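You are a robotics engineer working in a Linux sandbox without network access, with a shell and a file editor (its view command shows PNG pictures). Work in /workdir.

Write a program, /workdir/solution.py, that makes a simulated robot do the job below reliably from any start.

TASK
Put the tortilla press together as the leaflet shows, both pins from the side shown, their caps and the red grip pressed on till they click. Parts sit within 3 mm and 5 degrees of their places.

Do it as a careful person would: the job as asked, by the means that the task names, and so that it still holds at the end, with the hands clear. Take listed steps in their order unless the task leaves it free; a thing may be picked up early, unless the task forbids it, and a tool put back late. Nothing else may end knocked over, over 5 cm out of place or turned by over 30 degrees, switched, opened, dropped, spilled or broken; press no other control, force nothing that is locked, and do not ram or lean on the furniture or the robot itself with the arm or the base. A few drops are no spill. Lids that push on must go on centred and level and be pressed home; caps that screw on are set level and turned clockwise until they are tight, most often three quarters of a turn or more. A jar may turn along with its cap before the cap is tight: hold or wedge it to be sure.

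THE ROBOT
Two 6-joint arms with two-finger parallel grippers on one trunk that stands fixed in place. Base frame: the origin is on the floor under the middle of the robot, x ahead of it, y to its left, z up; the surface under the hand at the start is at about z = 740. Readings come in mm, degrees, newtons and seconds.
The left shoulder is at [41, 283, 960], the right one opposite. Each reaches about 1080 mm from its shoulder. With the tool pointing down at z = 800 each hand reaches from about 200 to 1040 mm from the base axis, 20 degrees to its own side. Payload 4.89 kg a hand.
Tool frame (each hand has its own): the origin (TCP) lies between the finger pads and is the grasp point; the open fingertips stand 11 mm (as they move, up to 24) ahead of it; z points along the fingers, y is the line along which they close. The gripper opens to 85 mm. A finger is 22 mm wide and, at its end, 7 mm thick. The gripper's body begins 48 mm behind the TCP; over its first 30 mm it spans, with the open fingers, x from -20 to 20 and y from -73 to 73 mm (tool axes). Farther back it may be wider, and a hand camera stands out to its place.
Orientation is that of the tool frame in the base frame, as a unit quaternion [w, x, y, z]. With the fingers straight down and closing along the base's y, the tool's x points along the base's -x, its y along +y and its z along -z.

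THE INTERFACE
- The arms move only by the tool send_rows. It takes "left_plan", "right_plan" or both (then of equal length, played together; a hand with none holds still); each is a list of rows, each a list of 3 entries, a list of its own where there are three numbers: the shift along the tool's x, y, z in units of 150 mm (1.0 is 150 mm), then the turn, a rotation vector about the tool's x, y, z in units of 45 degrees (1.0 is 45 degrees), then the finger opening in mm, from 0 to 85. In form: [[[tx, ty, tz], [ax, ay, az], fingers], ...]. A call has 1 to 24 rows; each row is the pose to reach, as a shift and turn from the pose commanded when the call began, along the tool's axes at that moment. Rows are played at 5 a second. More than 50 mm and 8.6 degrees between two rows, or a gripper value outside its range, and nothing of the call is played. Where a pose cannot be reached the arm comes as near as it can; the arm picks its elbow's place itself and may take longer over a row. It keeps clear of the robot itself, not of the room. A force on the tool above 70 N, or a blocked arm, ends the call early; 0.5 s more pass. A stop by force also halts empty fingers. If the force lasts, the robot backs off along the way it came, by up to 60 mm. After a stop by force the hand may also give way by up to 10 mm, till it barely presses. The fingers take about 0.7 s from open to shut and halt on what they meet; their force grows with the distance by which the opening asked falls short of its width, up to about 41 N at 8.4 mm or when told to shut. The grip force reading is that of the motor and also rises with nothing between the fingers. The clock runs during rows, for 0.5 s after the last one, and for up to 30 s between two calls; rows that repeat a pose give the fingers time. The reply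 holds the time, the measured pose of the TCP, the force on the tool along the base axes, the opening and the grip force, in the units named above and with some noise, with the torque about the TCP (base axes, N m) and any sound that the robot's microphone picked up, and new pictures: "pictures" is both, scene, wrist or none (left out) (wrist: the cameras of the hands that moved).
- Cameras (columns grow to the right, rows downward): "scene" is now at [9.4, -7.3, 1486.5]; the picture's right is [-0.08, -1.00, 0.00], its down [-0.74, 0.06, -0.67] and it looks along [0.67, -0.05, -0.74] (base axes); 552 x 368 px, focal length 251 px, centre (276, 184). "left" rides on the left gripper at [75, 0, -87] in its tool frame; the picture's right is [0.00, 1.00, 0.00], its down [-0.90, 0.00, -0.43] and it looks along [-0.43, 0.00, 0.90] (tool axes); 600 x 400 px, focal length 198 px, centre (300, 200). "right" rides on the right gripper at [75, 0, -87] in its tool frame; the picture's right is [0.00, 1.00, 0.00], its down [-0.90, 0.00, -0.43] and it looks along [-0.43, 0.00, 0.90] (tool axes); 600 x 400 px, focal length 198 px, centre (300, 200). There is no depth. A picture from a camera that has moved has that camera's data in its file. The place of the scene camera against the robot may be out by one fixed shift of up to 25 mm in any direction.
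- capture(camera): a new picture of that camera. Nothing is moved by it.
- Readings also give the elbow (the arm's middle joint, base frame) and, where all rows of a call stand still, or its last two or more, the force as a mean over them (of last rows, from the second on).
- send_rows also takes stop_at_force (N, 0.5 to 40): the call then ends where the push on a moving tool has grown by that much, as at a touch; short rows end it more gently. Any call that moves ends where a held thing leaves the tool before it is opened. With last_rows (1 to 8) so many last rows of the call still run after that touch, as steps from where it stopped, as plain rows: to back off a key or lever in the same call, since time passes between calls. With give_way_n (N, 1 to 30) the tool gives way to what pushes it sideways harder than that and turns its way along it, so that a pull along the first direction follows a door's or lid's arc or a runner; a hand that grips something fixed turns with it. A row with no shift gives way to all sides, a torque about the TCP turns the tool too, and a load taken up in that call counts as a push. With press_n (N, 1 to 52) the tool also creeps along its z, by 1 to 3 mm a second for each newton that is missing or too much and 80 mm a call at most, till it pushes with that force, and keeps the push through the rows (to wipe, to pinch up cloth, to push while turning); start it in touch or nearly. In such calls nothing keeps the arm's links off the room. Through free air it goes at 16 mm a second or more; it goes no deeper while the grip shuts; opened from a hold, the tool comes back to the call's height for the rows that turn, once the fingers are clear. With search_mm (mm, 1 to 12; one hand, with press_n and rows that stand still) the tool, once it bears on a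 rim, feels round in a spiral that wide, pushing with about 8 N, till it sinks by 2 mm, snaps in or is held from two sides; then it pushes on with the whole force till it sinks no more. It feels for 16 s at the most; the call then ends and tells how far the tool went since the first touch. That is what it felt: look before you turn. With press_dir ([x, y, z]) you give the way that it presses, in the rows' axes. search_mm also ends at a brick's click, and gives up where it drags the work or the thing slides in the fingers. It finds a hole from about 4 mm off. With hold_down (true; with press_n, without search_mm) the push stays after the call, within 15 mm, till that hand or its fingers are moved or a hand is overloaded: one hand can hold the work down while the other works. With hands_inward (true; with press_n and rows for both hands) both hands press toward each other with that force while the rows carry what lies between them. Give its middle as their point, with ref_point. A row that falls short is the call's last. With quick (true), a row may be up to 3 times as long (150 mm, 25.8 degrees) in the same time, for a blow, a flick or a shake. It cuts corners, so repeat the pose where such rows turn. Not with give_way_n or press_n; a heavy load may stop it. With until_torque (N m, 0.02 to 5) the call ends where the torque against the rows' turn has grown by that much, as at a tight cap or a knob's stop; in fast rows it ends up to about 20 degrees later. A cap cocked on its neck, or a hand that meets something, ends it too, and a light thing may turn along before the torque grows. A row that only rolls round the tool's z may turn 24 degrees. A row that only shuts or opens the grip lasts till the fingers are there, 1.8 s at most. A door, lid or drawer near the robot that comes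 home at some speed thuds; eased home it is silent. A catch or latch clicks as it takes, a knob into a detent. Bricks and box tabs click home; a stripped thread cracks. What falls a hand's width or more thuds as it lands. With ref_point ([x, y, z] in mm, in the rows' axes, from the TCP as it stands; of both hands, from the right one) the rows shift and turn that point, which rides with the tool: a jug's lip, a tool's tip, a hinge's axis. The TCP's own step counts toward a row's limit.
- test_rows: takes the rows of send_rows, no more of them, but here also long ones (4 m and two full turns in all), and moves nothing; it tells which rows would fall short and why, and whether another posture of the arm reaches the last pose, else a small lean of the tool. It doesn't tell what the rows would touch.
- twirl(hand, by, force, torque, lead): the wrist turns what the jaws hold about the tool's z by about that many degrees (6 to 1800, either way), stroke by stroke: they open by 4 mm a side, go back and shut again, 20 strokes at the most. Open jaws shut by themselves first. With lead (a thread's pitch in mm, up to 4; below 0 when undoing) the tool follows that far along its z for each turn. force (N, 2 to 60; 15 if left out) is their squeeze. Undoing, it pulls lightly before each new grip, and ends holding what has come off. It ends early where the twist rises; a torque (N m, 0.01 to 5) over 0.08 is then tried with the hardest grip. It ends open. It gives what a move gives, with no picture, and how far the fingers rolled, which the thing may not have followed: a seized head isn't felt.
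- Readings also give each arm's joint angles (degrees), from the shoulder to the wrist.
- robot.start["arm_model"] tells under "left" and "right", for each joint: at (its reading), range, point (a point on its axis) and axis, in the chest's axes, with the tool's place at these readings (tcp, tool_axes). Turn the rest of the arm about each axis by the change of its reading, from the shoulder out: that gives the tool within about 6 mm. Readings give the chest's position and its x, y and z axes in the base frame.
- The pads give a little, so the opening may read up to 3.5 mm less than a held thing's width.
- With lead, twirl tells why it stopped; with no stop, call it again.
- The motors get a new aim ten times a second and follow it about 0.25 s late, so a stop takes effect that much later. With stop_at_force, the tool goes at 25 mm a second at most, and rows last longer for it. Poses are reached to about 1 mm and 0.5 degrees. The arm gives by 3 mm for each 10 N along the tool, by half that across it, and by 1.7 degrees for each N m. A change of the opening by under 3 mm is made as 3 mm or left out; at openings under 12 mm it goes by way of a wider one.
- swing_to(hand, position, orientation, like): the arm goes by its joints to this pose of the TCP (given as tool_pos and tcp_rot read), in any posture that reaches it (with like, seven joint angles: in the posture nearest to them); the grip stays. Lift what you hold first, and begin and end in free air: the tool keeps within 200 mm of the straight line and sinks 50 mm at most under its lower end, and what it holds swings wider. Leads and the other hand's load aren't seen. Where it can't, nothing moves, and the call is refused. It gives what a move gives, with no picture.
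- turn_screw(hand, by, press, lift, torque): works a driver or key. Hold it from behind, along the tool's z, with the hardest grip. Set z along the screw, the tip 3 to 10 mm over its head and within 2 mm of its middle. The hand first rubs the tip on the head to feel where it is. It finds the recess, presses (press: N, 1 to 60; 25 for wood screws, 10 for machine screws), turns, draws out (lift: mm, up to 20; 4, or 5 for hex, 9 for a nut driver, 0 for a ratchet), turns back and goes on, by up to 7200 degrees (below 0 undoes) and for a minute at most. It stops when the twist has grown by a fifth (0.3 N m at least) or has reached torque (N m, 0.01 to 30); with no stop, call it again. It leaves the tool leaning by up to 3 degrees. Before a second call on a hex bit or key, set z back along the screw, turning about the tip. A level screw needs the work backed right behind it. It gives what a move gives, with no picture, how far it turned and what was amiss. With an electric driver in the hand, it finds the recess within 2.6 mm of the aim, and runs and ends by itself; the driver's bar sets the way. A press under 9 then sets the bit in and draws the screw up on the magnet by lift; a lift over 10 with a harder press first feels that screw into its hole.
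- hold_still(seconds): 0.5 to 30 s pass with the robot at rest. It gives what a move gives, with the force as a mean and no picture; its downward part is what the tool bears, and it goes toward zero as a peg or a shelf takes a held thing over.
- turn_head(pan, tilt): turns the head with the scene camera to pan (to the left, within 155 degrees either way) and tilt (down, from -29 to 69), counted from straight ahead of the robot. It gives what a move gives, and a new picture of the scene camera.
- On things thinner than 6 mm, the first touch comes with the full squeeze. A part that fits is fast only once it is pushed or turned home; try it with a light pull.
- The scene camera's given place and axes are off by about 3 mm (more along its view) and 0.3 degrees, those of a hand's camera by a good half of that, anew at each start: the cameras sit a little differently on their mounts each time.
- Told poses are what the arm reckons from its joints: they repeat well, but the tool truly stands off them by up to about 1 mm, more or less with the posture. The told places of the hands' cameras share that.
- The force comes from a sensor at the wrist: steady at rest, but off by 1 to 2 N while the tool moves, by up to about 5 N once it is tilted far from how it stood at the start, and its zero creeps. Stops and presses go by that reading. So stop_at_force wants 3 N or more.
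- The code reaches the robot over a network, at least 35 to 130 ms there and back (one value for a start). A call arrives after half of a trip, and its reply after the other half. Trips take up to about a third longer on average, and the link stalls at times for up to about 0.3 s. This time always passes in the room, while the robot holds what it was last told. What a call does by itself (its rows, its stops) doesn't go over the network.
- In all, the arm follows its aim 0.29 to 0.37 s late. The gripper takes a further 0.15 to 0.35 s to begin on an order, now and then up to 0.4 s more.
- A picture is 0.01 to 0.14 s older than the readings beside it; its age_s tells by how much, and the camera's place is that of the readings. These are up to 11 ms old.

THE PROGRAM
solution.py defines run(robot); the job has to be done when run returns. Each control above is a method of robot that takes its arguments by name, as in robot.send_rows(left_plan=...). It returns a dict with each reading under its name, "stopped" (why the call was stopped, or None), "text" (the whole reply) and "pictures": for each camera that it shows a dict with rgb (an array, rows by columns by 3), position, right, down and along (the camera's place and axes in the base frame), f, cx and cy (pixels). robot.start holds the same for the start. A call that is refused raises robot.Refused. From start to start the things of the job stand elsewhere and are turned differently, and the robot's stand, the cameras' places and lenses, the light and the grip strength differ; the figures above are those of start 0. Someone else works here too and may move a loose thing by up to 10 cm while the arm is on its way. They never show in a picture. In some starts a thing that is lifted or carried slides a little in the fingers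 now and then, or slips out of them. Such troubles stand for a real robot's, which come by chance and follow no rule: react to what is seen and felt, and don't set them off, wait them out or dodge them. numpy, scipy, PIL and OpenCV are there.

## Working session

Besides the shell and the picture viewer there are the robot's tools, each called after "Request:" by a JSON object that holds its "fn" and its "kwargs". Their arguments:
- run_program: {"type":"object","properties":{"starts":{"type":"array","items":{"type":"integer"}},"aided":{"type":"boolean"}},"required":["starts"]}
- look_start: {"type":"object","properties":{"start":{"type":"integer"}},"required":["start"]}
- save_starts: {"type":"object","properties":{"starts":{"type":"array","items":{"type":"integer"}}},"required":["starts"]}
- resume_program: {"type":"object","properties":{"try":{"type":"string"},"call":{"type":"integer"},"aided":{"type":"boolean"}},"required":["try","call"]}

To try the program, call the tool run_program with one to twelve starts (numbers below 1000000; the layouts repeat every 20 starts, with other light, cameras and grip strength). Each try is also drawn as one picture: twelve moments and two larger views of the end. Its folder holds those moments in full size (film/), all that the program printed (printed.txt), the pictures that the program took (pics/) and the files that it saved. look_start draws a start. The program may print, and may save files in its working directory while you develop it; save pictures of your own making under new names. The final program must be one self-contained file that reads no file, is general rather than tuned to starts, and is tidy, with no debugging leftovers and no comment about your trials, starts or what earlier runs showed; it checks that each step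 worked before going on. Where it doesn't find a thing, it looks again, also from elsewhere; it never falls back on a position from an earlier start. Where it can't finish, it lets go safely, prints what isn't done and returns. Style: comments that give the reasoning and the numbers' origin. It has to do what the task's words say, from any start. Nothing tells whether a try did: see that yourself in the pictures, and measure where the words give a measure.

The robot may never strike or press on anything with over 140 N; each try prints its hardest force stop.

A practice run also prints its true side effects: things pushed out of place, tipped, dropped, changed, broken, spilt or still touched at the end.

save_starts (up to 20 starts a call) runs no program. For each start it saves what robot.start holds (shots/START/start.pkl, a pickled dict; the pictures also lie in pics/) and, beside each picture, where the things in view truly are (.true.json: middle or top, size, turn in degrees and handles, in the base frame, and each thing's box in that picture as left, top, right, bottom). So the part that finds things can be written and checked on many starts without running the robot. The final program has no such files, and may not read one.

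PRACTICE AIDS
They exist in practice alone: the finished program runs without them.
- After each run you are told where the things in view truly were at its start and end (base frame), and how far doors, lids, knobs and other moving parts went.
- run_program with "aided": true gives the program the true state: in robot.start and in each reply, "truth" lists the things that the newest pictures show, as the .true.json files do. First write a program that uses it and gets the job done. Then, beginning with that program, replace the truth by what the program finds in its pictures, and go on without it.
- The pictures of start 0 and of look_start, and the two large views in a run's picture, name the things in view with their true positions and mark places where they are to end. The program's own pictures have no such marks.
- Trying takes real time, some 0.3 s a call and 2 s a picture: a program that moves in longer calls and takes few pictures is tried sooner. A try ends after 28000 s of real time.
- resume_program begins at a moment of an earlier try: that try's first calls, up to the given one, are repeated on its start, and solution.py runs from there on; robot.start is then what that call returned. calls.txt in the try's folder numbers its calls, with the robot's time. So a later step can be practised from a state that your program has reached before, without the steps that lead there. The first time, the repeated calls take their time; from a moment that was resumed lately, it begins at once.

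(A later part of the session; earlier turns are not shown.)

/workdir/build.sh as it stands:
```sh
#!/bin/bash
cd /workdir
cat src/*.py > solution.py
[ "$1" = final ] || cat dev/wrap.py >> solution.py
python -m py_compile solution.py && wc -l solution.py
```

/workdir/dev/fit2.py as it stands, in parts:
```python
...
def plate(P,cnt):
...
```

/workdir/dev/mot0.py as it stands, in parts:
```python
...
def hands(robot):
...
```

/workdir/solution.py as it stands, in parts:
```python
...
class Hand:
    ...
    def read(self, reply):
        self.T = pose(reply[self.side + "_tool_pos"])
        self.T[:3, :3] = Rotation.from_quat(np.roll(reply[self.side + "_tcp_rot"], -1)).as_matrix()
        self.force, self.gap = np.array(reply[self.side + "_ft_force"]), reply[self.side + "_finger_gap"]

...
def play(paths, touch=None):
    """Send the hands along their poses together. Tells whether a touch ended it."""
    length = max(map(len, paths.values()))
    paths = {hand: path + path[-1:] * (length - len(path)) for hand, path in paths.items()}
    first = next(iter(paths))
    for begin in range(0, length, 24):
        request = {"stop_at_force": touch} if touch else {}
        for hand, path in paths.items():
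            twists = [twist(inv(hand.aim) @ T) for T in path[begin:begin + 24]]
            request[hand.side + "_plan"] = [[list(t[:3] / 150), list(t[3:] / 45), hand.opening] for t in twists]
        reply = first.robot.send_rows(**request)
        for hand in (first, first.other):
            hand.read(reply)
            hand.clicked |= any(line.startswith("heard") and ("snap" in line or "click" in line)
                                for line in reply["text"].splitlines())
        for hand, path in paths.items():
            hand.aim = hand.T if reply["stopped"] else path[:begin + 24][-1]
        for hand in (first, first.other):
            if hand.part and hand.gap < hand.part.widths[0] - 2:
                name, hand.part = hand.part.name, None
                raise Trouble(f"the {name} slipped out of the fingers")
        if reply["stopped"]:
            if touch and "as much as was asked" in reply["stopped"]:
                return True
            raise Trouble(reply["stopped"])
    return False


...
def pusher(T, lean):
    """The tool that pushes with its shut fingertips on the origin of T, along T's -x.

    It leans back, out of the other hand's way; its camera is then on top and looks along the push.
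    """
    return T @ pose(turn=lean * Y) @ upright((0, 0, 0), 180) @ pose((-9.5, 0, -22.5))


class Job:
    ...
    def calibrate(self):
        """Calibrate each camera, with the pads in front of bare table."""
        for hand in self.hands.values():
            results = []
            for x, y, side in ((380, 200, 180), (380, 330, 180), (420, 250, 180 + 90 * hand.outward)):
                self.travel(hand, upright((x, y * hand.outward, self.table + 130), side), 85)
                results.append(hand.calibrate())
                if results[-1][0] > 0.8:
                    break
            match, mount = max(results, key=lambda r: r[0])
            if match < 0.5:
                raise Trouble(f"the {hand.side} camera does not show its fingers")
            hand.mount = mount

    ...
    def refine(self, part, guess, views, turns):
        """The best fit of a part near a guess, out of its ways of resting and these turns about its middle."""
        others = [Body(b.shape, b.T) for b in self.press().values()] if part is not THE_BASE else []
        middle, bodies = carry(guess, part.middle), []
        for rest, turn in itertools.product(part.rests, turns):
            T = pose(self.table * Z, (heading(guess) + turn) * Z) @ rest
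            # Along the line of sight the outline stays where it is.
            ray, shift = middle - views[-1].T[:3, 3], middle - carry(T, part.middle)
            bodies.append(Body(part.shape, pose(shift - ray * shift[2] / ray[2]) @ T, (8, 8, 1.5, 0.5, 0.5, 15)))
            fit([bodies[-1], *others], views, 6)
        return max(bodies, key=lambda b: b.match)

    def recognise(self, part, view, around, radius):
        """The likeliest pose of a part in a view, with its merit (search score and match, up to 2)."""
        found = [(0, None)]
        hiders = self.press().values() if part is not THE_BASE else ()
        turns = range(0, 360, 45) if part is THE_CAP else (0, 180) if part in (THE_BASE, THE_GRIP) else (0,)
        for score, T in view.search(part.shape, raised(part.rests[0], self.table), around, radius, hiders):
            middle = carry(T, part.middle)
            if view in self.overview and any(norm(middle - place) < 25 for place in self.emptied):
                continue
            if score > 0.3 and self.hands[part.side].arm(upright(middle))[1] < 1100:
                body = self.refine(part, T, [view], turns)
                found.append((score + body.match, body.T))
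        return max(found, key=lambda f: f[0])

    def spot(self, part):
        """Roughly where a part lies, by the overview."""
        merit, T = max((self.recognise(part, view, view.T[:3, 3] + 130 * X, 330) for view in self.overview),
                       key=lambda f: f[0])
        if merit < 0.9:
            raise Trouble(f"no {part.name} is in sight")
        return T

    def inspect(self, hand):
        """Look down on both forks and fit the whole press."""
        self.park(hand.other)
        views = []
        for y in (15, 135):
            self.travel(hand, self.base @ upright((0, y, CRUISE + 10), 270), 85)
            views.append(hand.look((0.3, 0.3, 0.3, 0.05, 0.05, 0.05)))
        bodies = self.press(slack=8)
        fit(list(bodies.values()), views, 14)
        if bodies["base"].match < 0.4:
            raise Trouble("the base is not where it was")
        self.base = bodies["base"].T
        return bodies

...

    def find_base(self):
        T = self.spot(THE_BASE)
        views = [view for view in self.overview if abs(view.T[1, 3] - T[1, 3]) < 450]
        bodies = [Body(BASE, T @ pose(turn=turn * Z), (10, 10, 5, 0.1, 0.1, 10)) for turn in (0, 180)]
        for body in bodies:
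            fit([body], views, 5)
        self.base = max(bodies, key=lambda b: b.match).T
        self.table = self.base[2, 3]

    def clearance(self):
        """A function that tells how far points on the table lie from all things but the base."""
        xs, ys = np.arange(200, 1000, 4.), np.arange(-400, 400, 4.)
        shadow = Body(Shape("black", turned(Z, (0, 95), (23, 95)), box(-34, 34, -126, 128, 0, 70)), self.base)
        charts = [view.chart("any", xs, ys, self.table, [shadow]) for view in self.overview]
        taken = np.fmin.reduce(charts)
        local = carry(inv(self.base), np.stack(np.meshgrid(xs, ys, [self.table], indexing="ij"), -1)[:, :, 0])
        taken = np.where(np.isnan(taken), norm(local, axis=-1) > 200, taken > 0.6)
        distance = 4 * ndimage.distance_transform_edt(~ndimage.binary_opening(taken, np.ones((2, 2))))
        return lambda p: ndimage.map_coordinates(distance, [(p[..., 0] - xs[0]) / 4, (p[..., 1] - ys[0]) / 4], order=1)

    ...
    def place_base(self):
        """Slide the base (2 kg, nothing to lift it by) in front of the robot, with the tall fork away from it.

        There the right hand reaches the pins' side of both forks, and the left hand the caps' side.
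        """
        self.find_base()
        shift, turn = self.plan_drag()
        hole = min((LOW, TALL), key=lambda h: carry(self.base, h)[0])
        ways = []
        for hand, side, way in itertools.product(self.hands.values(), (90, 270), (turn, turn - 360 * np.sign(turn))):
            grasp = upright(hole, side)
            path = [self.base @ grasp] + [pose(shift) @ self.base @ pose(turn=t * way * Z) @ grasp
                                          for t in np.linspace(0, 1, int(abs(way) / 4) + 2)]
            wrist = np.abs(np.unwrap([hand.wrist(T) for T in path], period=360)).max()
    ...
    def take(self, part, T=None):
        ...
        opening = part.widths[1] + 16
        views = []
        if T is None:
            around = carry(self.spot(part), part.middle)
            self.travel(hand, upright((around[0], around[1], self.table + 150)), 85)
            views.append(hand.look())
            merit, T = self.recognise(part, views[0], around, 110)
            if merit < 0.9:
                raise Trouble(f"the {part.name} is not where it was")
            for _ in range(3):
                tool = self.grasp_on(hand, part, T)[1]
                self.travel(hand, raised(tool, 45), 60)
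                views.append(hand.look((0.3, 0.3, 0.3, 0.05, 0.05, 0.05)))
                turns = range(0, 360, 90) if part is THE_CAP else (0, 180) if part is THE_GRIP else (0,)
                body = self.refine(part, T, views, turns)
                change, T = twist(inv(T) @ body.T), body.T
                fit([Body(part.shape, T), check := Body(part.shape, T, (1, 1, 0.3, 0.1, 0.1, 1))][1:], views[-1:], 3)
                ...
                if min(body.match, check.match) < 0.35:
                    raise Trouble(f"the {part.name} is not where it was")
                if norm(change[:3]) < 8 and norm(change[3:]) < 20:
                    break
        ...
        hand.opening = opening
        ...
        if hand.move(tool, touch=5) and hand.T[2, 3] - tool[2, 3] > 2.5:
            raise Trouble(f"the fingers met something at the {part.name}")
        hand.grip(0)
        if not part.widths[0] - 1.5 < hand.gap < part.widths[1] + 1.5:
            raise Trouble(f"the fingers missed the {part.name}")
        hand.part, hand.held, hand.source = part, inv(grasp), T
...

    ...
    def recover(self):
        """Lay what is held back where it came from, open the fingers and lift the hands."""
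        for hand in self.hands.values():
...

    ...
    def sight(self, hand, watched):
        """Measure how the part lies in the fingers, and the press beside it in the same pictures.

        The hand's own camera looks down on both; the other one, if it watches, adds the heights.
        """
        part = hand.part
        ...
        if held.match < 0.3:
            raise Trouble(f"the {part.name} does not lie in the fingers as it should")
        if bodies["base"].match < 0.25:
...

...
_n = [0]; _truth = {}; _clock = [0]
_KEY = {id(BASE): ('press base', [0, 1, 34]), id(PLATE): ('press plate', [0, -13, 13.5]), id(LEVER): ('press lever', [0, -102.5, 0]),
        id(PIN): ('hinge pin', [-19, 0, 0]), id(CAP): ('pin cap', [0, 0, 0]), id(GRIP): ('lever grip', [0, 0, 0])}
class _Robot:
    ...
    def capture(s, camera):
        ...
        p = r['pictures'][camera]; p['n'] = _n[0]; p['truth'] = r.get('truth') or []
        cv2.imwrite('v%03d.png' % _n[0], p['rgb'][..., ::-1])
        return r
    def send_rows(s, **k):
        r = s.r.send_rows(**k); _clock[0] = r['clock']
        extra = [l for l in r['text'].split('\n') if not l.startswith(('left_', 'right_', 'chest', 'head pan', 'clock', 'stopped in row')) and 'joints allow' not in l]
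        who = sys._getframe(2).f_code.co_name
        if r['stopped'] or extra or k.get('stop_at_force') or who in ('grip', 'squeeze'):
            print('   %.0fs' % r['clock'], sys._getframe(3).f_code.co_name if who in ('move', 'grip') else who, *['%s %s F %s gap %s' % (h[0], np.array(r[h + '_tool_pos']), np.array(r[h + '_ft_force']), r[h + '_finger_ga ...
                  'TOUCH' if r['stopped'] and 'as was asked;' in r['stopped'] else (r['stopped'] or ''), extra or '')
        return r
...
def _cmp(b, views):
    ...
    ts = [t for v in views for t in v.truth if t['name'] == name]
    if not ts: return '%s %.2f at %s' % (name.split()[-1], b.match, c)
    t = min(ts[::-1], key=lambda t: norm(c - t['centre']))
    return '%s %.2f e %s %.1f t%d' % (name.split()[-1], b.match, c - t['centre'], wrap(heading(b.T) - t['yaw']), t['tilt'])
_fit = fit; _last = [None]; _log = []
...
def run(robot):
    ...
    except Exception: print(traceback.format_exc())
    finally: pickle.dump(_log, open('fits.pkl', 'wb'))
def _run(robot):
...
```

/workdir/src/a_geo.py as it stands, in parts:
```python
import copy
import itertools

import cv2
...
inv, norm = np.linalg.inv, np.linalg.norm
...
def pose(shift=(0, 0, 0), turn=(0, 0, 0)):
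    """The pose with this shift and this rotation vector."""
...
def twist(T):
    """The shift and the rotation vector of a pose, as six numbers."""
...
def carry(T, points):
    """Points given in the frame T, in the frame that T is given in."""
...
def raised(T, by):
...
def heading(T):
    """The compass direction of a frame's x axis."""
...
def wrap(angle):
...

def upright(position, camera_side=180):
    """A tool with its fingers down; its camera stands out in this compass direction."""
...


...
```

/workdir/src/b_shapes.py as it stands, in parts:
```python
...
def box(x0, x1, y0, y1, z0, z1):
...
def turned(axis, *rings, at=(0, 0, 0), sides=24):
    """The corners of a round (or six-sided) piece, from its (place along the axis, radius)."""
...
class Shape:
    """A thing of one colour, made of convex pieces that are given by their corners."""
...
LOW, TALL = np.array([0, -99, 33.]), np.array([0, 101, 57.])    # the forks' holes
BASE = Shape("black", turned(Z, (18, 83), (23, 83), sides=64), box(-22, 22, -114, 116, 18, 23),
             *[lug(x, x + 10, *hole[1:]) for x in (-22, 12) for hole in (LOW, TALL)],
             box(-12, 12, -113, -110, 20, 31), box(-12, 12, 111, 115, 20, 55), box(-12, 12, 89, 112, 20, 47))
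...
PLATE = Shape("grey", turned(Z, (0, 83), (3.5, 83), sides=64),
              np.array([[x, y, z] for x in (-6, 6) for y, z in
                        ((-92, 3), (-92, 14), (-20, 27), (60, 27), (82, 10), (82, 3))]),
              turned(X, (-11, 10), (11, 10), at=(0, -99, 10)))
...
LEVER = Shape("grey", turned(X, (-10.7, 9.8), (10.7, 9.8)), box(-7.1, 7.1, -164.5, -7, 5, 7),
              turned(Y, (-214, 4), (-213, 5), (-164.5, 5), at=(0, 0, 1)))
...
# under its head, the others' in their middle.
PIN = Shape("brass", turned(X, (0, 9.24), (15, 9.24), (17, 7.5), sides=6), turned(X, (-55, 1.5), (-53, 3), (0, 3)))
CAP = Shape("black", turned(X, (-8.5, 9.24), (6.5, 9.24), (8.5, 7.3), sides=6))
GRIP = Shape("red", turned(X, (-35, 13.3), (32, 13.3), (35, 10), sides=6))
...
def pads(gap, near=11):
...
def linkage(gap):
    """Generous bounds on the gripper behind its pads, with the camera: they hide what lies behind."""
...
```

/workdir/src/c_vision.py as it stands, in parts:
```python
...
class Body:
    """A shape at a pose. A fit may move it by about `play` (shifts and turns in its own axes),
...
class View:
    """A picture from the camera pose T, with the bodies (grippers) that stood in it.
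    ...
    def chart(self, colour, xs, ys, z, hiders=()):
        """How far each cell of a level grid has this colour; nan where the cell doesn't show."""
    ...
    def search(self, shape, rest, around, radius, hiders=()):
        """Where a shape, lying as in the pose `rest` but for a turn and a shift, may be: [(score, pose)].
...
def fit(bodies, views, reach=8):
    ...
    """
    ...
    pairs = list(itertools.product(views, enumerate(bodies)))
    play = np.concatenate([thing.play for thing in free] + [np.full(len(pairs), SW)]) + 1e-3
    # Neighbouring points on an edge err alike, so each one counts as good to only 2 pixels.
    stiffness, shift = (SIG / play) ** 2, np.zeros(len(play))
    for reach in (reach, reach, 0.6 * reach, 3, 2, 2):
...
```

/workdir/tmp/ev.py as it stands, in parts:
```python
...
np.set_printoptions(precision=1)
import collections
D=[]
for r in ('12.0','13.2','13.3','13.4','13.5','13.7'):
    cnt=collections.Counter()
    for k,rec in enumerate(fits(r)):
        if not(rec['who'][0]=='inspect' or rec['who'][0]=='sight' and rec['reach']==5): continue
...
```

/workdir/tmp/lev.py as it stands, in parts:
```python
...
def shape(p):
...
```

View /workdir/runs/013_start5/film.png

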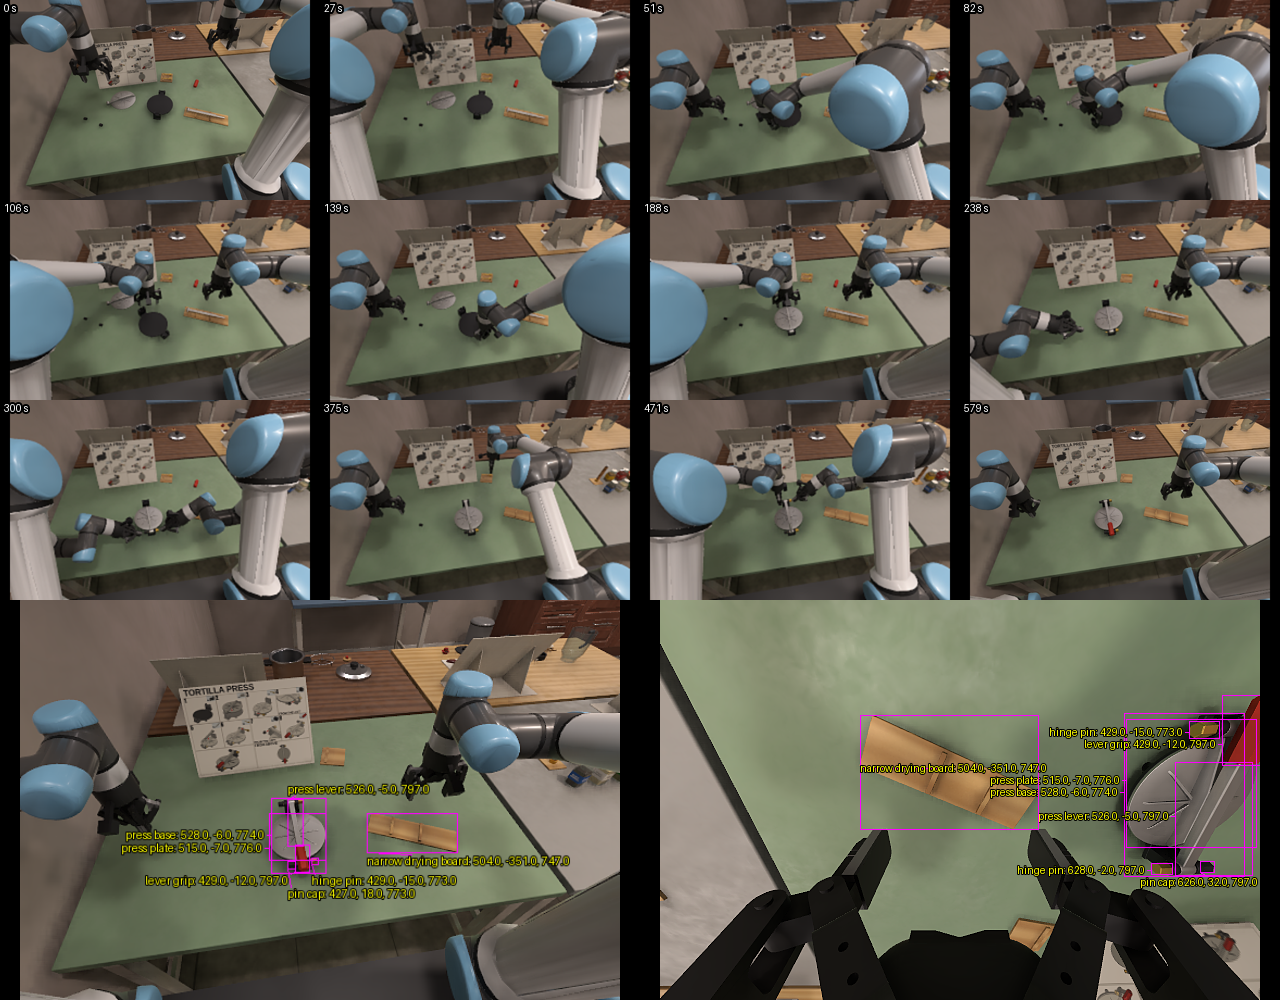

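```bash
cd /workdir && cat tmp/exp.py | head -70; cat dev/vt.py dev/data.py; grep -v '^  fit\|recogn' runs/016_start7/log.txt | cut -c1-160 | head -40
```

```text
def _run(robot):
    robot.start['pictures'] = {s: robot.r.capture(camera=s)['pictures'][s] for s in ('left', 'right')}
    job = Job(robot); h = job.right; h.opening = 0; job.left.opening = 0
    pin = h.gap < 20
    sg = 1 if pin else -1
    T0 = h.T; axis = sg * T0[:3, 0]; side = np.cross(Z, axis)
    for dy, dz in ((0, 0), (0, 1.2), (0, -1.2), (1.2, 0), (-1.2, 0), (0, 2.4), (2.4, 0), (-2.4, 0), (0, -2.4)):
        T = pose(dy * side + dz * Z) @ T0
        play({h: [T] * 5}); rest = h.force; s = ' off %.1f %.1f:' % (dy, dz)
        for d in (np.arange(12, 30, 1.5) if pin else np.arange(7, 20, 1.5)):
            play({h: [pose(d * axis) @ T] * 4}); f = h.force - rest
            s += ' %.1f(%.0f %.0f %.0f)' % ((h.T[:3, 3] - T0[:3, 3]) @ axis, -f @ axis, f @ side, f[2])
            if -f @ axis > 6.5: break
        p = h.picture()
        h.move(T, step=8)
        print(s, [(t['centre'], t['yaw']) for t in p['truth'] if t['name'] == 'press base'])
import sys,pickle,json,glob
sys.path.insert(0,'/workdir/dev')
from data import start
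for f in('a_geo','b_shapes','c_vision'): exec(compile(open(f'/workdir/src/{f}.py').read(),f,'exec'))
np.set_printoptions(precision=2,suppress=True,linewidth=170)
def told(p):
    T=np.eye(4);T[:3,:3]=Rotation.from_matrix(np.stack([p['right'],p['down'],p['along']],1)).as_matrix();T[:3,3]=p['position'];return T
def toolpose(r,side):
    q=r[side+'_tcp_rot'];T=pose(r[side+'_tool_pos']);T[:3,:3]=Rotation.from_quat(q[1:]+q[:1]).as_matrix();return T
def draw(view,bodies,crop=None,sc=4,size=None,gam=.5,chan=None):
    im=(np.clip(view.light*[.16,.17,.09]*1.5,0,1)**(gam*.8)*255).astype('u1') if chan is None else np.dstack([(view.colours[chan]*255).astype('u1')]*3)
    pts=[]
    for b in bodies:
        P,N=view.outline(b,bodies)
        if len(P)==0: continue
        uv=view.pixels(carry(inv(view.T)@b.T,P));o,c=view.edges(b.shape.colour,uv,N,2);pts.append((uv,N,o,c))
    if crop is None:
        A=np.vstack([p[0] for p in pts]) if pts else np.array([[0,0],[600,400]]);c=(A.max(0)+A.min(0))/2;h=(A.max(0)-A.min(0)).max()/2+8;crop=(c[0]-h,c[1]-h,c[0]+h,c[1]+h)
    if size: sc=size/(crop[2]-crop[0])
    M=np.array([[sc,0,-crop[0]*sc],[0,sc,-crop[1]*sc]],'f4')
    im=cv2.warpAffine(im,M,(int(round((crop[2]-crop[0])*sc)),int(round((crop[3]-crop[1])*sc))),flags=cv2.INTER_CUBIC)
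    for uv,N,o,c in pts:
        for q,oo,cc in zip((uv-crop[:2])*sc,o,c):
            cv2.circle(im,(int(q[0]*8),int(q[1]*8)),9,(0,255,255) if abs(oo)<.7 and cc>.25 else (255,0,255) if cc>.25 else (255,0,0),-1,cv2.LINE_AA,3)
    return im
def sheet(T,out,cols=4):
    T=list(T)
    while len(T)%cols:T.append(T[0]*0)
    cv2.imwrite(out,np.vstack([np.hstack(T[i:i+cols]) for i in range(0,len(T),cols)])[...,::-1])
import json,numpy as np,pickle
def start(s):
    th={}
    for c in ['scene','left','right']:
        for t in json.load(open(f'/workdir/shots/{s}/pics/000_{c}.true.json'))['things']: th[(t['name'],tuple(t['centre']))]=t
    return pickle.load(open(f'/workdir/shots/{s}/start.pkl','rb')),list(th.values())
 off 0.0 0.0: 7.2(-0 0 0) 7.9(0 0 -0) 10.0(-0 0 1) 10.8(1 0 1) 11.7(5 0 2) 15.0(-1 0 1) 15.8(0 1 0) 17.7(0 1 0) 18.7(0 1 1) [([485.0, -6.0, 774.0], -85.0)]
 off 0.0 1.2: 6.4(1 -1 0) 8.6(1 -0 -0) 9.8(1 -1 0) 11.7(1 -0 0) 12.7(1 -1 -0) 14.8(1 -0 1) 16.1(1 -1 0) 17.7(0 1 0) 18.9(0 -0 1) [([485.0, -6.0, 774.0], -85.0)]
 off 0.0 -1.2: 6.7(1 0 0) 8.6(1 0 -0) 9.5(2 0 0) 10.7(4 0 0) 11.2(7 -0 2) [([485.0, -6.0, 774.0], -85.0)]
 off 1.2 0.0: 7.6(1 -0 0) 8.3(1 0 0) 10.4(-0 -0 0) 11.3(1 -0 1) 13.2(-0 -1 0) 14.1(1 -0 -0) 16.1(0 -1 1) 17.4(-0 -0 1) 18.5(1 -0 1) [([485.0, -6.0, 774.0], -85.
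 off -1.2 0.0: 6.4(1 -1 1) 7.7(0 -1 2) 9.7(1 -0 1) 11.3(1 -0 -0) 12.3(0 -1 0) 14.3(1 -1 1) 15.7(1 -1 0) 17.5(1 -1 0) 18.5(1 -1 1) [([485.0, -6.0, 774.0], -85.0)
 off 0.0 2.4: 7.0(0 -0 1) 8.0(-0 -0 0) 10.0(2 -0 -0) 11.1(3 -0 -1) 13.5(1 -1 -1) 14.5(1 -1 -0) 16.4(1 1 -1) 17.3(0 0 -1) 19.1(0 1 -0) [([485.0, -6.0, 774.0], -8
 off 2.4 0.0: 7.1(-0 -1 0) 8.3(0 -0 0) 10.2(-0 0 0) 11.1(2 -1 1) 13.1(0 -0 1) 14.1(-1 0 -0) 16.4(-0 0 -1) 17.1(-0 -0 0) 19.1(-0 -0 -0) [([485.0, -6.0, 774.0], -
 off -2.4 0.0: 6.5(1 -0 0) 8.7(1 0 1) 9.4(0 0 -0) 9.8(6 -0 1) 9.9(10 -1 0) [([485.0, -6.0, 774.0], -85.0)]
 off 0.0 -2.4: 6.7(0 0 0) 8.8(1 1 -0) 9.6(2 -0 0) 9.8(7 0 1) [([485.0, -6.0, 774.0], -85.0)]
```

```bash
cd /workdir && cp -r src tmp/src_v1 && python - <<'E'
import re
p='src/c_vision.py'; s=open(p).read()
s=s.replace("np.full(len(pairs), SW)","np.full(len(pairs), 0.4)").replace("(SIG / play)","(1.5 / play)").replace("good to only 2 pixels","good to only 1.5 pixels")
open(p,'w').write(s)
p='src/b_shapes.py'; s=open(p).read()
s=s.replace("turned(X, (-55, 1.5), (-53, 3), (0, 3))","turned(X, (-55, 1.5), (-53, 2.9), (0, 2.9))")
open(p,'w').write(s)
p='src/a_geo.py'; s=open(p).read()
s=s.replace("import copy\nimport itertools\n","import collections\nimport contextlib\nimport copy\nimport itertools\n")
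s=s.replace('''def upright(''','''def flat(T, z):
    """A frame set level at this height."""
    return pose((T[0, 3], T[1, 3], z), heading(T) * Z)


def level(T):
    """A frame rolled about its x axis till its y axis is level: round parts fit in any roll."""
    return T @ pose(turn=-np.degrees(np.arctan2(T[2, 1], T[2, 2])) * X)


def upright(''')
open(p,'w').write(s)
E
cat > src/d_hand.py <<'E'
# ------------------------------------------------------------------ moving

class Trouble(Exception):
    """A step did not go as it should; it may be tried again."""


class Hand:
    """One arm with its gripper and its camera."""

    def __init__(self, robot, side):
        self.robot, self.side, self.other = robot, side, None
        self.outward = 1 if side == "left" else -1
        self.shoulder = np.array([60, 420 * self.outward])      # the first joint's axis, from arm_model
        self.read(robot.start)
        self.aim, self.opening = self.T, 85     # what was last asked of it
        self.part = self.held = None            # what it holds, and its pose in the tool's frame
        self.clicks = 0
        picture, camera = robot.start["pictures"][side], np.eye(4)
        axes = np.transpose([picture[k] for k in ("right", "down", "along")])
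        camera[:3] = np.c_[Rotation.from_matrix(axes).as_matrix(), picture["position"]]
        self.mount, self.calibrated = inv(self.T) @ camera, False

    def read(self, reply):
        self.T = pose(reply[self.side + "_tool_pos"])
        self.T[:3, :3] = Rotation.from_quat(np.roll(reply[self.side + "_tcp_rot"], -1)).as_matrix()
        self.force, self.gap = np.array(reply[self.side + "_ft_force"]), reply[self.side + "_finger_gap"]

    def gripper(self):
        return Body(Shape("black", *pads(self.gap), *linkage(self.gap)), self.T)

    def picture(self):
        return self.robot.capture(camera=self.side)["pictures"][self.side]

    def look(self, play=None):
        return View(self.picture(), self.T @ self.mount, [self.gripper(), self.other.gripper()], play)

    def find_mount(self):
        """How the camera sits on its mount (some 2 mm off), from where the open pads show: (match, pose)."""
        view = View(self.picture(), self.mount, [Body(Shape("any", *linkage(self.gap)), np.eye(4))],
                    play=(3, 3, 3, 0.15, 0.15, 0.15))
        # The pads' rounded corners show as if they ended at x = 8.5.
        body = Body(Shape("any", *pads(self.gap, near=8.5)), np.eye(4))
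        fit([body], [view])
        return body.match, view.T

    def arm(self, T):
        """The arm's compass direction and its stretch for a tool pose (from arm_model: the wrist lies
        242 mm behind the TCP and 134 mm inward of the arm's plane)."""
        x, y = carry(T, -242 * Z)[:2] - self.shoulder
        stretch = np.hypot(x, y)
        return np.degrees(np.arctan2(y, x) + self.outward * np.arcsin(min(134 / stretch, 1))), stretch

    def wrist(self, T):
        """The last joint's turn from the middle of its range of 175 degrees either way."""
        return wrap(heading(T) - 180 - self.arm(T)[0])

    def route(self, goals, step):
        """Poses through the goals, close enough for rows; the wrist never turns through its stop."""
        poses = [self.aim]
        for goal in goals:
            start = poses[-1]
            spin = self.wrist(goal) - self.wrist(start) + self.arm(goal)[0] - self.arm(start)[0]
            lean = twist(inv(pose(turn=spin * Z) @ start) @ goal)[3:]
            shift = goal[:3, 3] - start[:3, 3]
            count = int(max(norm(shift) / step, (abs(spin) + norm(lean)) / 8)) + 1
            for t in np.arange(1, count + 1) / count:
                poses.append(pose(turn=t * spin * Z) @ start @ pose(turn=t * lean))
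                poses[-1][:3, 3] = start[:3, 3] + t * shift
        return poses[1:] + poses[-1:]

    def move(self, *goals, step=40, touch=None):
        """Go through the goals. With `touch` (N) go slowly, and tell if the force grew by that much."""
        stopped = play({self: self.route(goals, 8 if touch else step)}, touch)
        if not stopped:
            miss = twist(inv(self.aim) @ self.T)
            if norm(miss[:3]) > 6 or norm(miss[3:]) > 4:
                raise Trouble(f"the {self.side} hand did not get where it should")
            # After a stop the commanded pose is known only roughly; each reading at rest narrows it down.
            self.aim = self.aim @ pose(0.4 * miss[:3], 0.4 * miss[3:])
        return stopped

    def feel(self, goal):
        """Go straight to a goal in short steps, giving way sideways. Tells how far short of it that ends.

        A chamfer that guides a part in pushes back with up to 7 N, and at 7 N the base begins to slide.
        So the hand waits at that force, and gives up only if yielding sideways doesn't free the part.
        The arm itself gives by 0.15 mm for each newton sideways; the reading is good to 1.5 N.
        """
        shift = goal[:3, 3] - self.aim[:3, 3]
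        way, rest, left, give, strained = shift / norm(shift), self.force, norm(shift), np.zeros(3), 0
        while True:
            against = (rest - self.force) @ way
            strained = strained + 1 if against > 4.5 else 0
            if strained > 4 or left == 0 and against <= 4.5:
                return (goal - self.T)[:3, 3] @ way
            aside = self.force - rest + against * way
            give += 0.25 * aside * (1 - 1.5 / max(norm(aside), 1.5))
            if against < 6.5:
                left = max(left - 2.5, 0)
            play({self: [pose(give - left * way) @ goal] * 4})

    def grip(self, opening):
        self.opening, self.part = opening, None
        play({self: [self.aim] * 4})


def play(paths, touch=None):
    """Send the hands along their poses together. Tells whether a touch ended it."""
    length = max(map(len, paths.values()))
    paths = {hand: path + path[-1:] * (length - len(path)) for hand, path in paths.items()}
    first = next(iter(paths))
    for begin in range(0, length, 24):
        request = {"stop_at_force": touch} if touch else {}
        for hand, path in paths.items():
            twists = [twist(inv(hand.aim) @ T) for T in path[begin:begin + 24]]
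            request[hand.side + "_plan"] = [[list(t[:3] / 150), list(t[3:] / 45), hand.opening] for t in twists]
        try:
            reply = first.robot.send_rows(**request)
        except first.robot.Refused as refusal:
            raise Trouble(f"a move was refused: {refusal}")
        for hand in (first, first.other):
            hand.read(reply)
            hand.clicks += any(line.startswith("heard") and ("snap" in line or "click" in line)
                               for line in reply["text"].splitlines())
        for hand, path in paths.items():
            hand.aim = hand.T if reply["stopped"] else path[:begin + 24][-1]
        for hand in (first, first.other):
            if hand.part and hand.gap < hand.part.widths[0] - 2:
                name, hand.part = hand.part.name, None
                raise Trouble(f"the {name} slipped out of the fingers")
        if reply["stopped"]:
            if touch and "as much as was asked" in reply["stopped"]:
                return True
            raise Trouble(reply["stopped"])
    return False


E
cat > src/e_job.py <<'E'
# ------------------------------------------------------------------ the parts

class Part:
    """A kind of part.

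    grasp:  the tool's pose on it, in its frame; `side` tells the hand, and `widths` the finger gaps on it.
    rests:  how it may lie, over the table and but for a turn about the vertical.
    turns:  the turns about the vertical that a rough look can't tell apart.
    play:   how far it may shift and turn on its seat.
    """

    def __init__(self, name, shape, side, grasp, widths, rests, turns=(0,), play=(2, 1, 0.6, 15, 1.5, 1.5)):
        self.name, self.shape, self.side, self.grasp = name, shape, side, grasp
        self.widths, self.rests, self.turns, self.play = widths, rests, turns, play
        self.six_sided = widths[0] != widths[1]     # it may be held across its flats or its corners
        corners, along = np.vstack(shape.pieces), X if self.six_sided else Y
        self.middle = (corners.min(0) + corners.max(0)) / 2
        self.ends = np.array([corners.min(0) * along, corners.max(0) * along])


# With the TCP 18 mm over a part's axis the fingertips end 6 mm under it, clear of what it lies on.
# The pin is held well back on its head, so that the fingers don't meet the fork before it is home.
# The lever lies on its board (22 mm) and the pins on their rest (15 mm), or else on the table.
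THE_BASE = Part("base", BASE, None, None, (44, 44), [pose()], (0, 180))
THE_PLATE = Part("plate", PLATE, "left", upright((0, 0, 31), 270), (12, 12), [pose(), pose(23 * Z)],
                 play=(1, 1, 0.2, 0, 0, 1.5))
THE_LEVER = Part("lever", LEVER, "right", upright((0, -87, 18), 90), (16, 16), [pose(22 * Z), pose(10 * Z, X)],
                 play=(1, 1, 0.2, 0.1, 0, 1))
THE_PIN = Part("pin", PIN, "right", upright((12, 0, 18), 180), (16, 18.5), [pose(15 * Z), pose(8 * Z, -5 * Y)])
THE_CAP = Part("cap", CAP, "left", upright((5, 0, 17.5), 0), (16, 18.5), [pose(8 * Z)], range(0, 360, 45))
THE_GRIP = Part("grip", GRIP, "right", upright((5, 0, 18), 0), (23, 26.6), [pose(11.5 * Z)], (0, 180))

# In the leaflet's order: each part with its seat in the base's frame.
SEATS = {"plate": (THE_PLATE, pose(23 * Z)),
         "plate's pin": (THE_PIN, pose(LOW + 22 * X)),
         "plate's cap": (THE_CAP, pose(LOW - 31 * X, 180 * Z)),
         "lever": (THE_LEVER, pose(TALL)),
         "lever's pin": (THE_PIN, pose(TALL + 22 * X)),
         "lever's cap": (THE_CAP, pose(TALL - 31 * X, 180 * Z)),
         "grip": (THE_GRIP, pose(TALL - 200 * Y, -90 * Z))}

CRUISE = 115        # the TCP over the table on the way: what it holds then clears the tall fork (68 mm)
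SHAKE = (0.3, 0.3, 0.3, 0.05, 0.05, 0.05)       # the play of one hand's pictures against each other


def pusher(T, lean):
    """The tool that pushes with its shut fingertips on the origin of T, along T's -x.

    It leans back, out of the other hand's way; its camera is then on top and looks along the push.
    """
    return T @ pose(turn=lean * Y) @ upright((0, 0, 0), 180) @ pose((-9.5, 0, -22.5))


# ------------------------------------------------------------------ the job

class Job:
    def __init__(self, robot):
        self.left, self.right = Hand(robot, "left"), Hand(robot, "right")
        self.left.other, self.right.other = self.right, self.left
        self.hands = {"left": self.left, "right": self.right}
        self.table = 740.0      # as told; the base's first fit checks it
        self.base = None        # the base's pose as last seen
        self.mounted = {}       # by name: where a part was last seen on the press, in the base's frame
        self.fast = set()       # the names of the parts that a click has fastened
        self.handled = None     # the name of the part that was last taken
        self.source = None      # where that part lay on the table
        self.overview, self.emptied = [], []        # pictures of the table, and places in them that are bare by now
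        self.tries = collections.Counter()

    # ---- getting about

    def travel(self, hand, goal, opening=None):
        """Go to a goal, over all that stands on the table unless the goal is close by."""
        hand.opening = hand.opening if opening is None else opening
        if norm((goal - hand.aim)[:2, 3]) < 20:
            hand.move(goal)
        else:
            height = max(self.table + CRUISE, goal[2, 3])
            hand.move(raised(hand.aim, max(height - hand.aim[2, 3], 0)), raised(goal, height - goal[2, 3]), goal)

    def park(self, hand):
        self.travel(hand, upright((480, 340 * hand.outward, self.table + 200)))

    def look_down(self, hand, point, camera_side=180):
        """A picture from 150 mm over a point, or from as near as the arm gets without a full stretch."""
        out = point[:2] - hand.shoulder
        place = hand.shoulder + out * min(860 / norm(out), 1)
        self.travel(hand, upright((*place, self.table + 150), camera_side), 85)
        return hand.look()

    def close_on(self, hand, part, tool, room):
        """Come down on a part with this much room beside each finger, and shut them on it."""
        self.travel(hand, raised(tool, 30), part.widths[1] + 2 * room)
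        if hand.move(tool, touch=5) and hand.T[2, 3] - tool[2, 3] > 2.5:
            raise Trouble(f"the fingers met something at the {part.name}")
        hand.grip(0)
        if not part.widths[0] - 2 < hand.gap < part.widths[1] + 2:
            raise Trouble(f"the fingers missed the {part.name}")

    def let_go(self, hand):
        hand.grip(min(hand.gap + 12, 85))
        hand.move(raised(hand.aim, 30), step=15)

    def recover(self):
        """Lay what is held back where it came from, open the fingers and lift the hands."""
        for hand, _ in itertools.product(self.hands.values(), range(2)):    # twice, in case of a stop
            with contextlib.suppress(Trouble):
                if hand.part:
                    tool = self.source @ inv(hand.held)
                    with contextlib.suppress(Trouble):      # then it is set down where the hand is
                        self.travel(hand, raised(tool, 25))
                    hand.move(raised(hand.aim, tool[2, 3] - 12 - hand.aim[2, 3]), touch=4)
                if hand.opening == 0 and hand.gap > 5:
                    self.let_go(hand)
                self.park(hand)

    # ---- looking

    def calibrate(self, hand):
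        """Calibrate a camera, with the pads in front of bare table."""
        results = []
        for x, y, side in ((380, 200, 180), (380, 330, 180), (420, 250, 180 + 90 * hand.outward)):
            self.travel(hand, upright((x, y * hand.outward, self.table + 130), side), 85)
            results.append(hand.find_mount())
            if results[-1][0] > 0.7:
                break
        match, mount = max(results, key=lambda r: r[0])
        if match < 0.3:
            raise Trouble(f"the {hand.side} camera does not show its fingers")
        hand.mount, hand.calibrated = mount, True

    def survey(self):
        """Picture the whole table from above the leaflet's top (265 mm), each time from other places."""
        x, y = ((0, 0), (-40, 50), (-110, -60), (0, 130))[self.tries["survey"] % 4]
        self.tries["survey"] += 1
        self.overview, self.emptied = [], []
        for ahead in (490, 760):
            for hand in self.hands.values():
                self.travel(hand, upright((ahead + x, (210 + y) * hand.outward, self.table + 290)), 85)
            self.overview += [hand.look() for hand in self.hands.values()]

    def press(self, slack=1.5):
        """The base and what is on it, as bodies by name."""
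        if self.base is None:
            return {}
        base = Body(BASE, self.base, (slack, slack, 0.6, 0.1, 0.1, slack / 2))
        return {"base": base} | {name: Body(SEATS[name][0].shape, self.base @ T, SEATS[name][0].play, base)
                                 for name, T in self.mounted.items()}

    def refine(self, part, guess, views, turns):
        """The best fit of a part near a guess, out of its ways of resting and these turns about its middle."""
        others = [Body(b.shape, b.T) for b in self.press().values()]
        middle, bodies = carry(guess, part.middle), []
        for rest, turn in itertools.product(part.rests, turns):
            T = pose(self.table * Z, (heading(guess) + turn) * Z) @ rest
            # Along the line of sight the outline stays where it is.
            ray, shift = middle - views[-1].T[:3, 3], middle - carry(T, part.middle)
            bodies.append(Body(part.shape, pose(shift - ray * shift[2] / ray[2]) @ T, (8, 8, 0.5, 0.1, 0.1, 15)))
            fit([bodies[-1], *others], [copy.copy(view) for view in views], 6)
        return max(bodies, key=lambda b: b.match)

    def recognise(self, part, view, around, radius):
        """The likeliest pose of a loose part in a view, with its merit (search score and match, up to 2)."""
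        found = [(0, None)]
        alike = [body for body in self.press().values() if body.shape.colour == part.shape.colour]
        for score, T in view.search(part.shape, raised(part.rests[0], self.table), around, radius, alike):
            middle = carry(T, part.middle)
            gone = view in self.overview and any(norm(middle - place) < 25 for place in self.emptied)
            if score > 0.3 and not gone and self.hands[part.side or "left"].arm(upright(middle))[1] < 1100:
                body = self.refine(part, T, [view], part.turns)
                found.append((score + body.match, body.T))
        return max(found, key=lambda f: f[0])

    def spot(self, part):
        """Roughly where a loose part lies, by the overview."""
        merit, T = max((self.recognise(part, view, view.T[:3, 3] + 130 * X, 330) for view in self.overview),
                       key=lambda f: f[0])
        if merit < 0.8:
            raise Trouble(f"no {part.name} is in sight")
        return T

    def find(self, hand, part):
        """Exactly where a loose part lies: from above it, and then from just over its grasp."""
        around = carry(self.spot(part), part.middle)
        views = [self.look_down(hand, around)]
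        merit, T = self.recognise(part, views[0], around, 110)
        for _ in range(3):
            if merit < 0.8:
                break
            self.travel(hand, raised(self.tool_on(hand, part, T), 45), 60)
            views.append(hand.look(SHAKE))
            body = self.refine(part, T, views, [turn for turn in part.turns if turn % 90 == 0])
            # If it was moved in the meantime, the older pictures still fit but the newest doesn't.
            fit([still := Body(part.shape, body.T, (1, 1, 0.3, 0.1, 0.1, 1))], [copy.copy(views[-1])], 3)
            change, T = twist(inv(T) @ body.T), body.T
            if min(body.match, still.match) < 0.35:
                break
            if norm(change[:3]) < 8 and norm(change[3:]) < 20:
                return T
        raise Trouble(f"the {part.name} is not where it was")

    def inspect(self, hand):
        """Look down on both forks and fit the whole press; see if the part last handled is on it."""
        self.park(hand.other)
        views = []
        for y in (15, 135):
            self.travel(hand, self.base @ upright((0, y, CRUISE + 10), 270), 85)
            views.append(hand.look(SHAKE))
        name, fits = self.handled, []
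        # A pin or the grip may have been left part way on.
        for out in (0, 15, 30) if name and SEATS[name][0] in (THE_PIN, THE_GRIP) else (0,):
            if name:
                self.mounted[name] = SEATS[name][1] @ pose(out * X)
            fits.append(self.press(slack=8))
            fit(list(fits[-1].values()), [copy.copy(view) for view in views], 14)
            if fits[-1][name or "base"].match > 0.6:
                break
        bodies = max(fits, key=lambda f: f[name or "base"].match)
        base = bodies.pop("base")
        if base.match < 0.3:
            self.base = None
            self.mounted.pop(name if name not in self.fast else None, None)
            raise Trouble("the base is not where it was")
        self.base = flat(base.T, self.table)
        for name, body in bodies.items():
            if body.match > 0.3:
                self.mounted[name] = flat(inv(base.T) @ body.T, SEATS[name][1][2, 3])
            elif name not in self.fast:
                del self.mounted[name]

    def off(self, name):
        """By how much a part's ends are off their places: the most along the base's x, and along its y."""
        part, seat = SEATS[name]
        if name not in self.mounted:
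            return np.full(2, np.inf)
        return np.abs(carry(self.mounted[name], part.ends) - carry(seat, part.ends)).max(0)[:2]

    def sight(self, hand, watched):
        """Measure how the part lies in the fingers, and the press beside it in the same pictures.

        The hand's own camera looks down on both; the other one, if it watches, adds the heights.
        """
        part = hand.part
        views = [hand.look()] + ([hand.other.look((1.5, 1.5, 1.5, 0.15, 0.15, 0.15))] if watched else [])
        bodies = self.press()
        # A six-sided part is taken across its corners; a smaller gap tells that it has rolled onto its flats.
        roll = pose(turn=30 * X * (part.six_sided and hand.gap < np.mean(part.widths)))
        # The pads leave it free to slide between them and to swing about the line that they close along.
        axes = np.abs(hand.held[:3, :3].T)
        play = np.r_[axes @ (4, 0.4, 4 if watched else 2), axes @ ((8, 5, 0.8) if watched else (0.5, 2, 0.8))]
        fixed = [Body(b.shape, b.T) for b in bodies.values()]
        tries = []
        for x, z in ((0, 0), (0, -6), (0, 6), (-7, 0), (7, 0)):
            tries.append(Body(part.shape, hand.T @ pose((x, 0, z)) @ hand.held @ roll, play))
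            fit([tries[-1], *fixed], [copy.copy(view) for view in views])
            if tries[-1].match > 0.7:
                break
        held = max(tries, key=lambda b: b.match)
        fit([held, *bodies.values()], views, 5)
        if held.match < 0.3:
            raise Trouble(f"the {part.name} does not lie in the fingers as it should")
        if bodies["base"].match < 0.2:
            raise Trouble("the base is not where it was")
        self.base = flat(bodies["base"].T, self.table)
        hand.held = inv(hand.T) @ (level(held.T) if part.six_sided else held.T)
        return bodies

    # ---- the base

    def find_base(self):
        """Find the base in the overview; once the plate hides it, by the plate."""
        self.base = None
        if "plate" in self.mounted:
            self.base = flat(self.spot(THE_PLATE), self.table)
            return
        T = self.spot(THE_BASE)
        bodies = [Body(BASE, T @ pose(turn=turn * Z), (10, 10, 5, 0.1, 0.1, 10)) for turn in THE_BASE.turns]
        for body in bodies:
            fit([body], self.overview, 5)
        T = max(bodies, key=lambda b: b.match).T
        if abs(T[2, 3] - self.table) > 2.5:     # more than the pictures' own error
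            self.table = T[2, 3]
        self.base = flat(T, self.table)

    def clearance(self):
        """A function that tells how far points on the table lie from all things but the base."""
        xs, ys = np.arange(200, 1000, 4.), np.arange(-400, 400, 4.)
        shadow = Body(Shape("black", turned(Z, (0, 95), (23, 95)), box(-34, 34, -126, 128, 0, 70)), self.base)
        charts = [view.chart("any", xs, ys, self.table, [shadow]) for view in self.overview]
        taken = np.fmin.reduce(charts)
        local = carry(inv(self.base), np.stack(np.meshgrid(xs, ys, [self.table], indexing="ij"), -1)[:, :, 0])
        taken = np.where(np.isnan(taken), norm(local, axis=-1) > 200, taken > 0.6)
        distance = 4 * ndimage.distance_transform_edt(~ndimage.binary_opening(taken, np.ones((2, 2))))
        return lambda p: ndimage.map_coordinates(distance, [(p[..., 0] - xs[0]) / 4, (p[..., 1] - ys[0]) / 4], order=1)

    def work_place(self):
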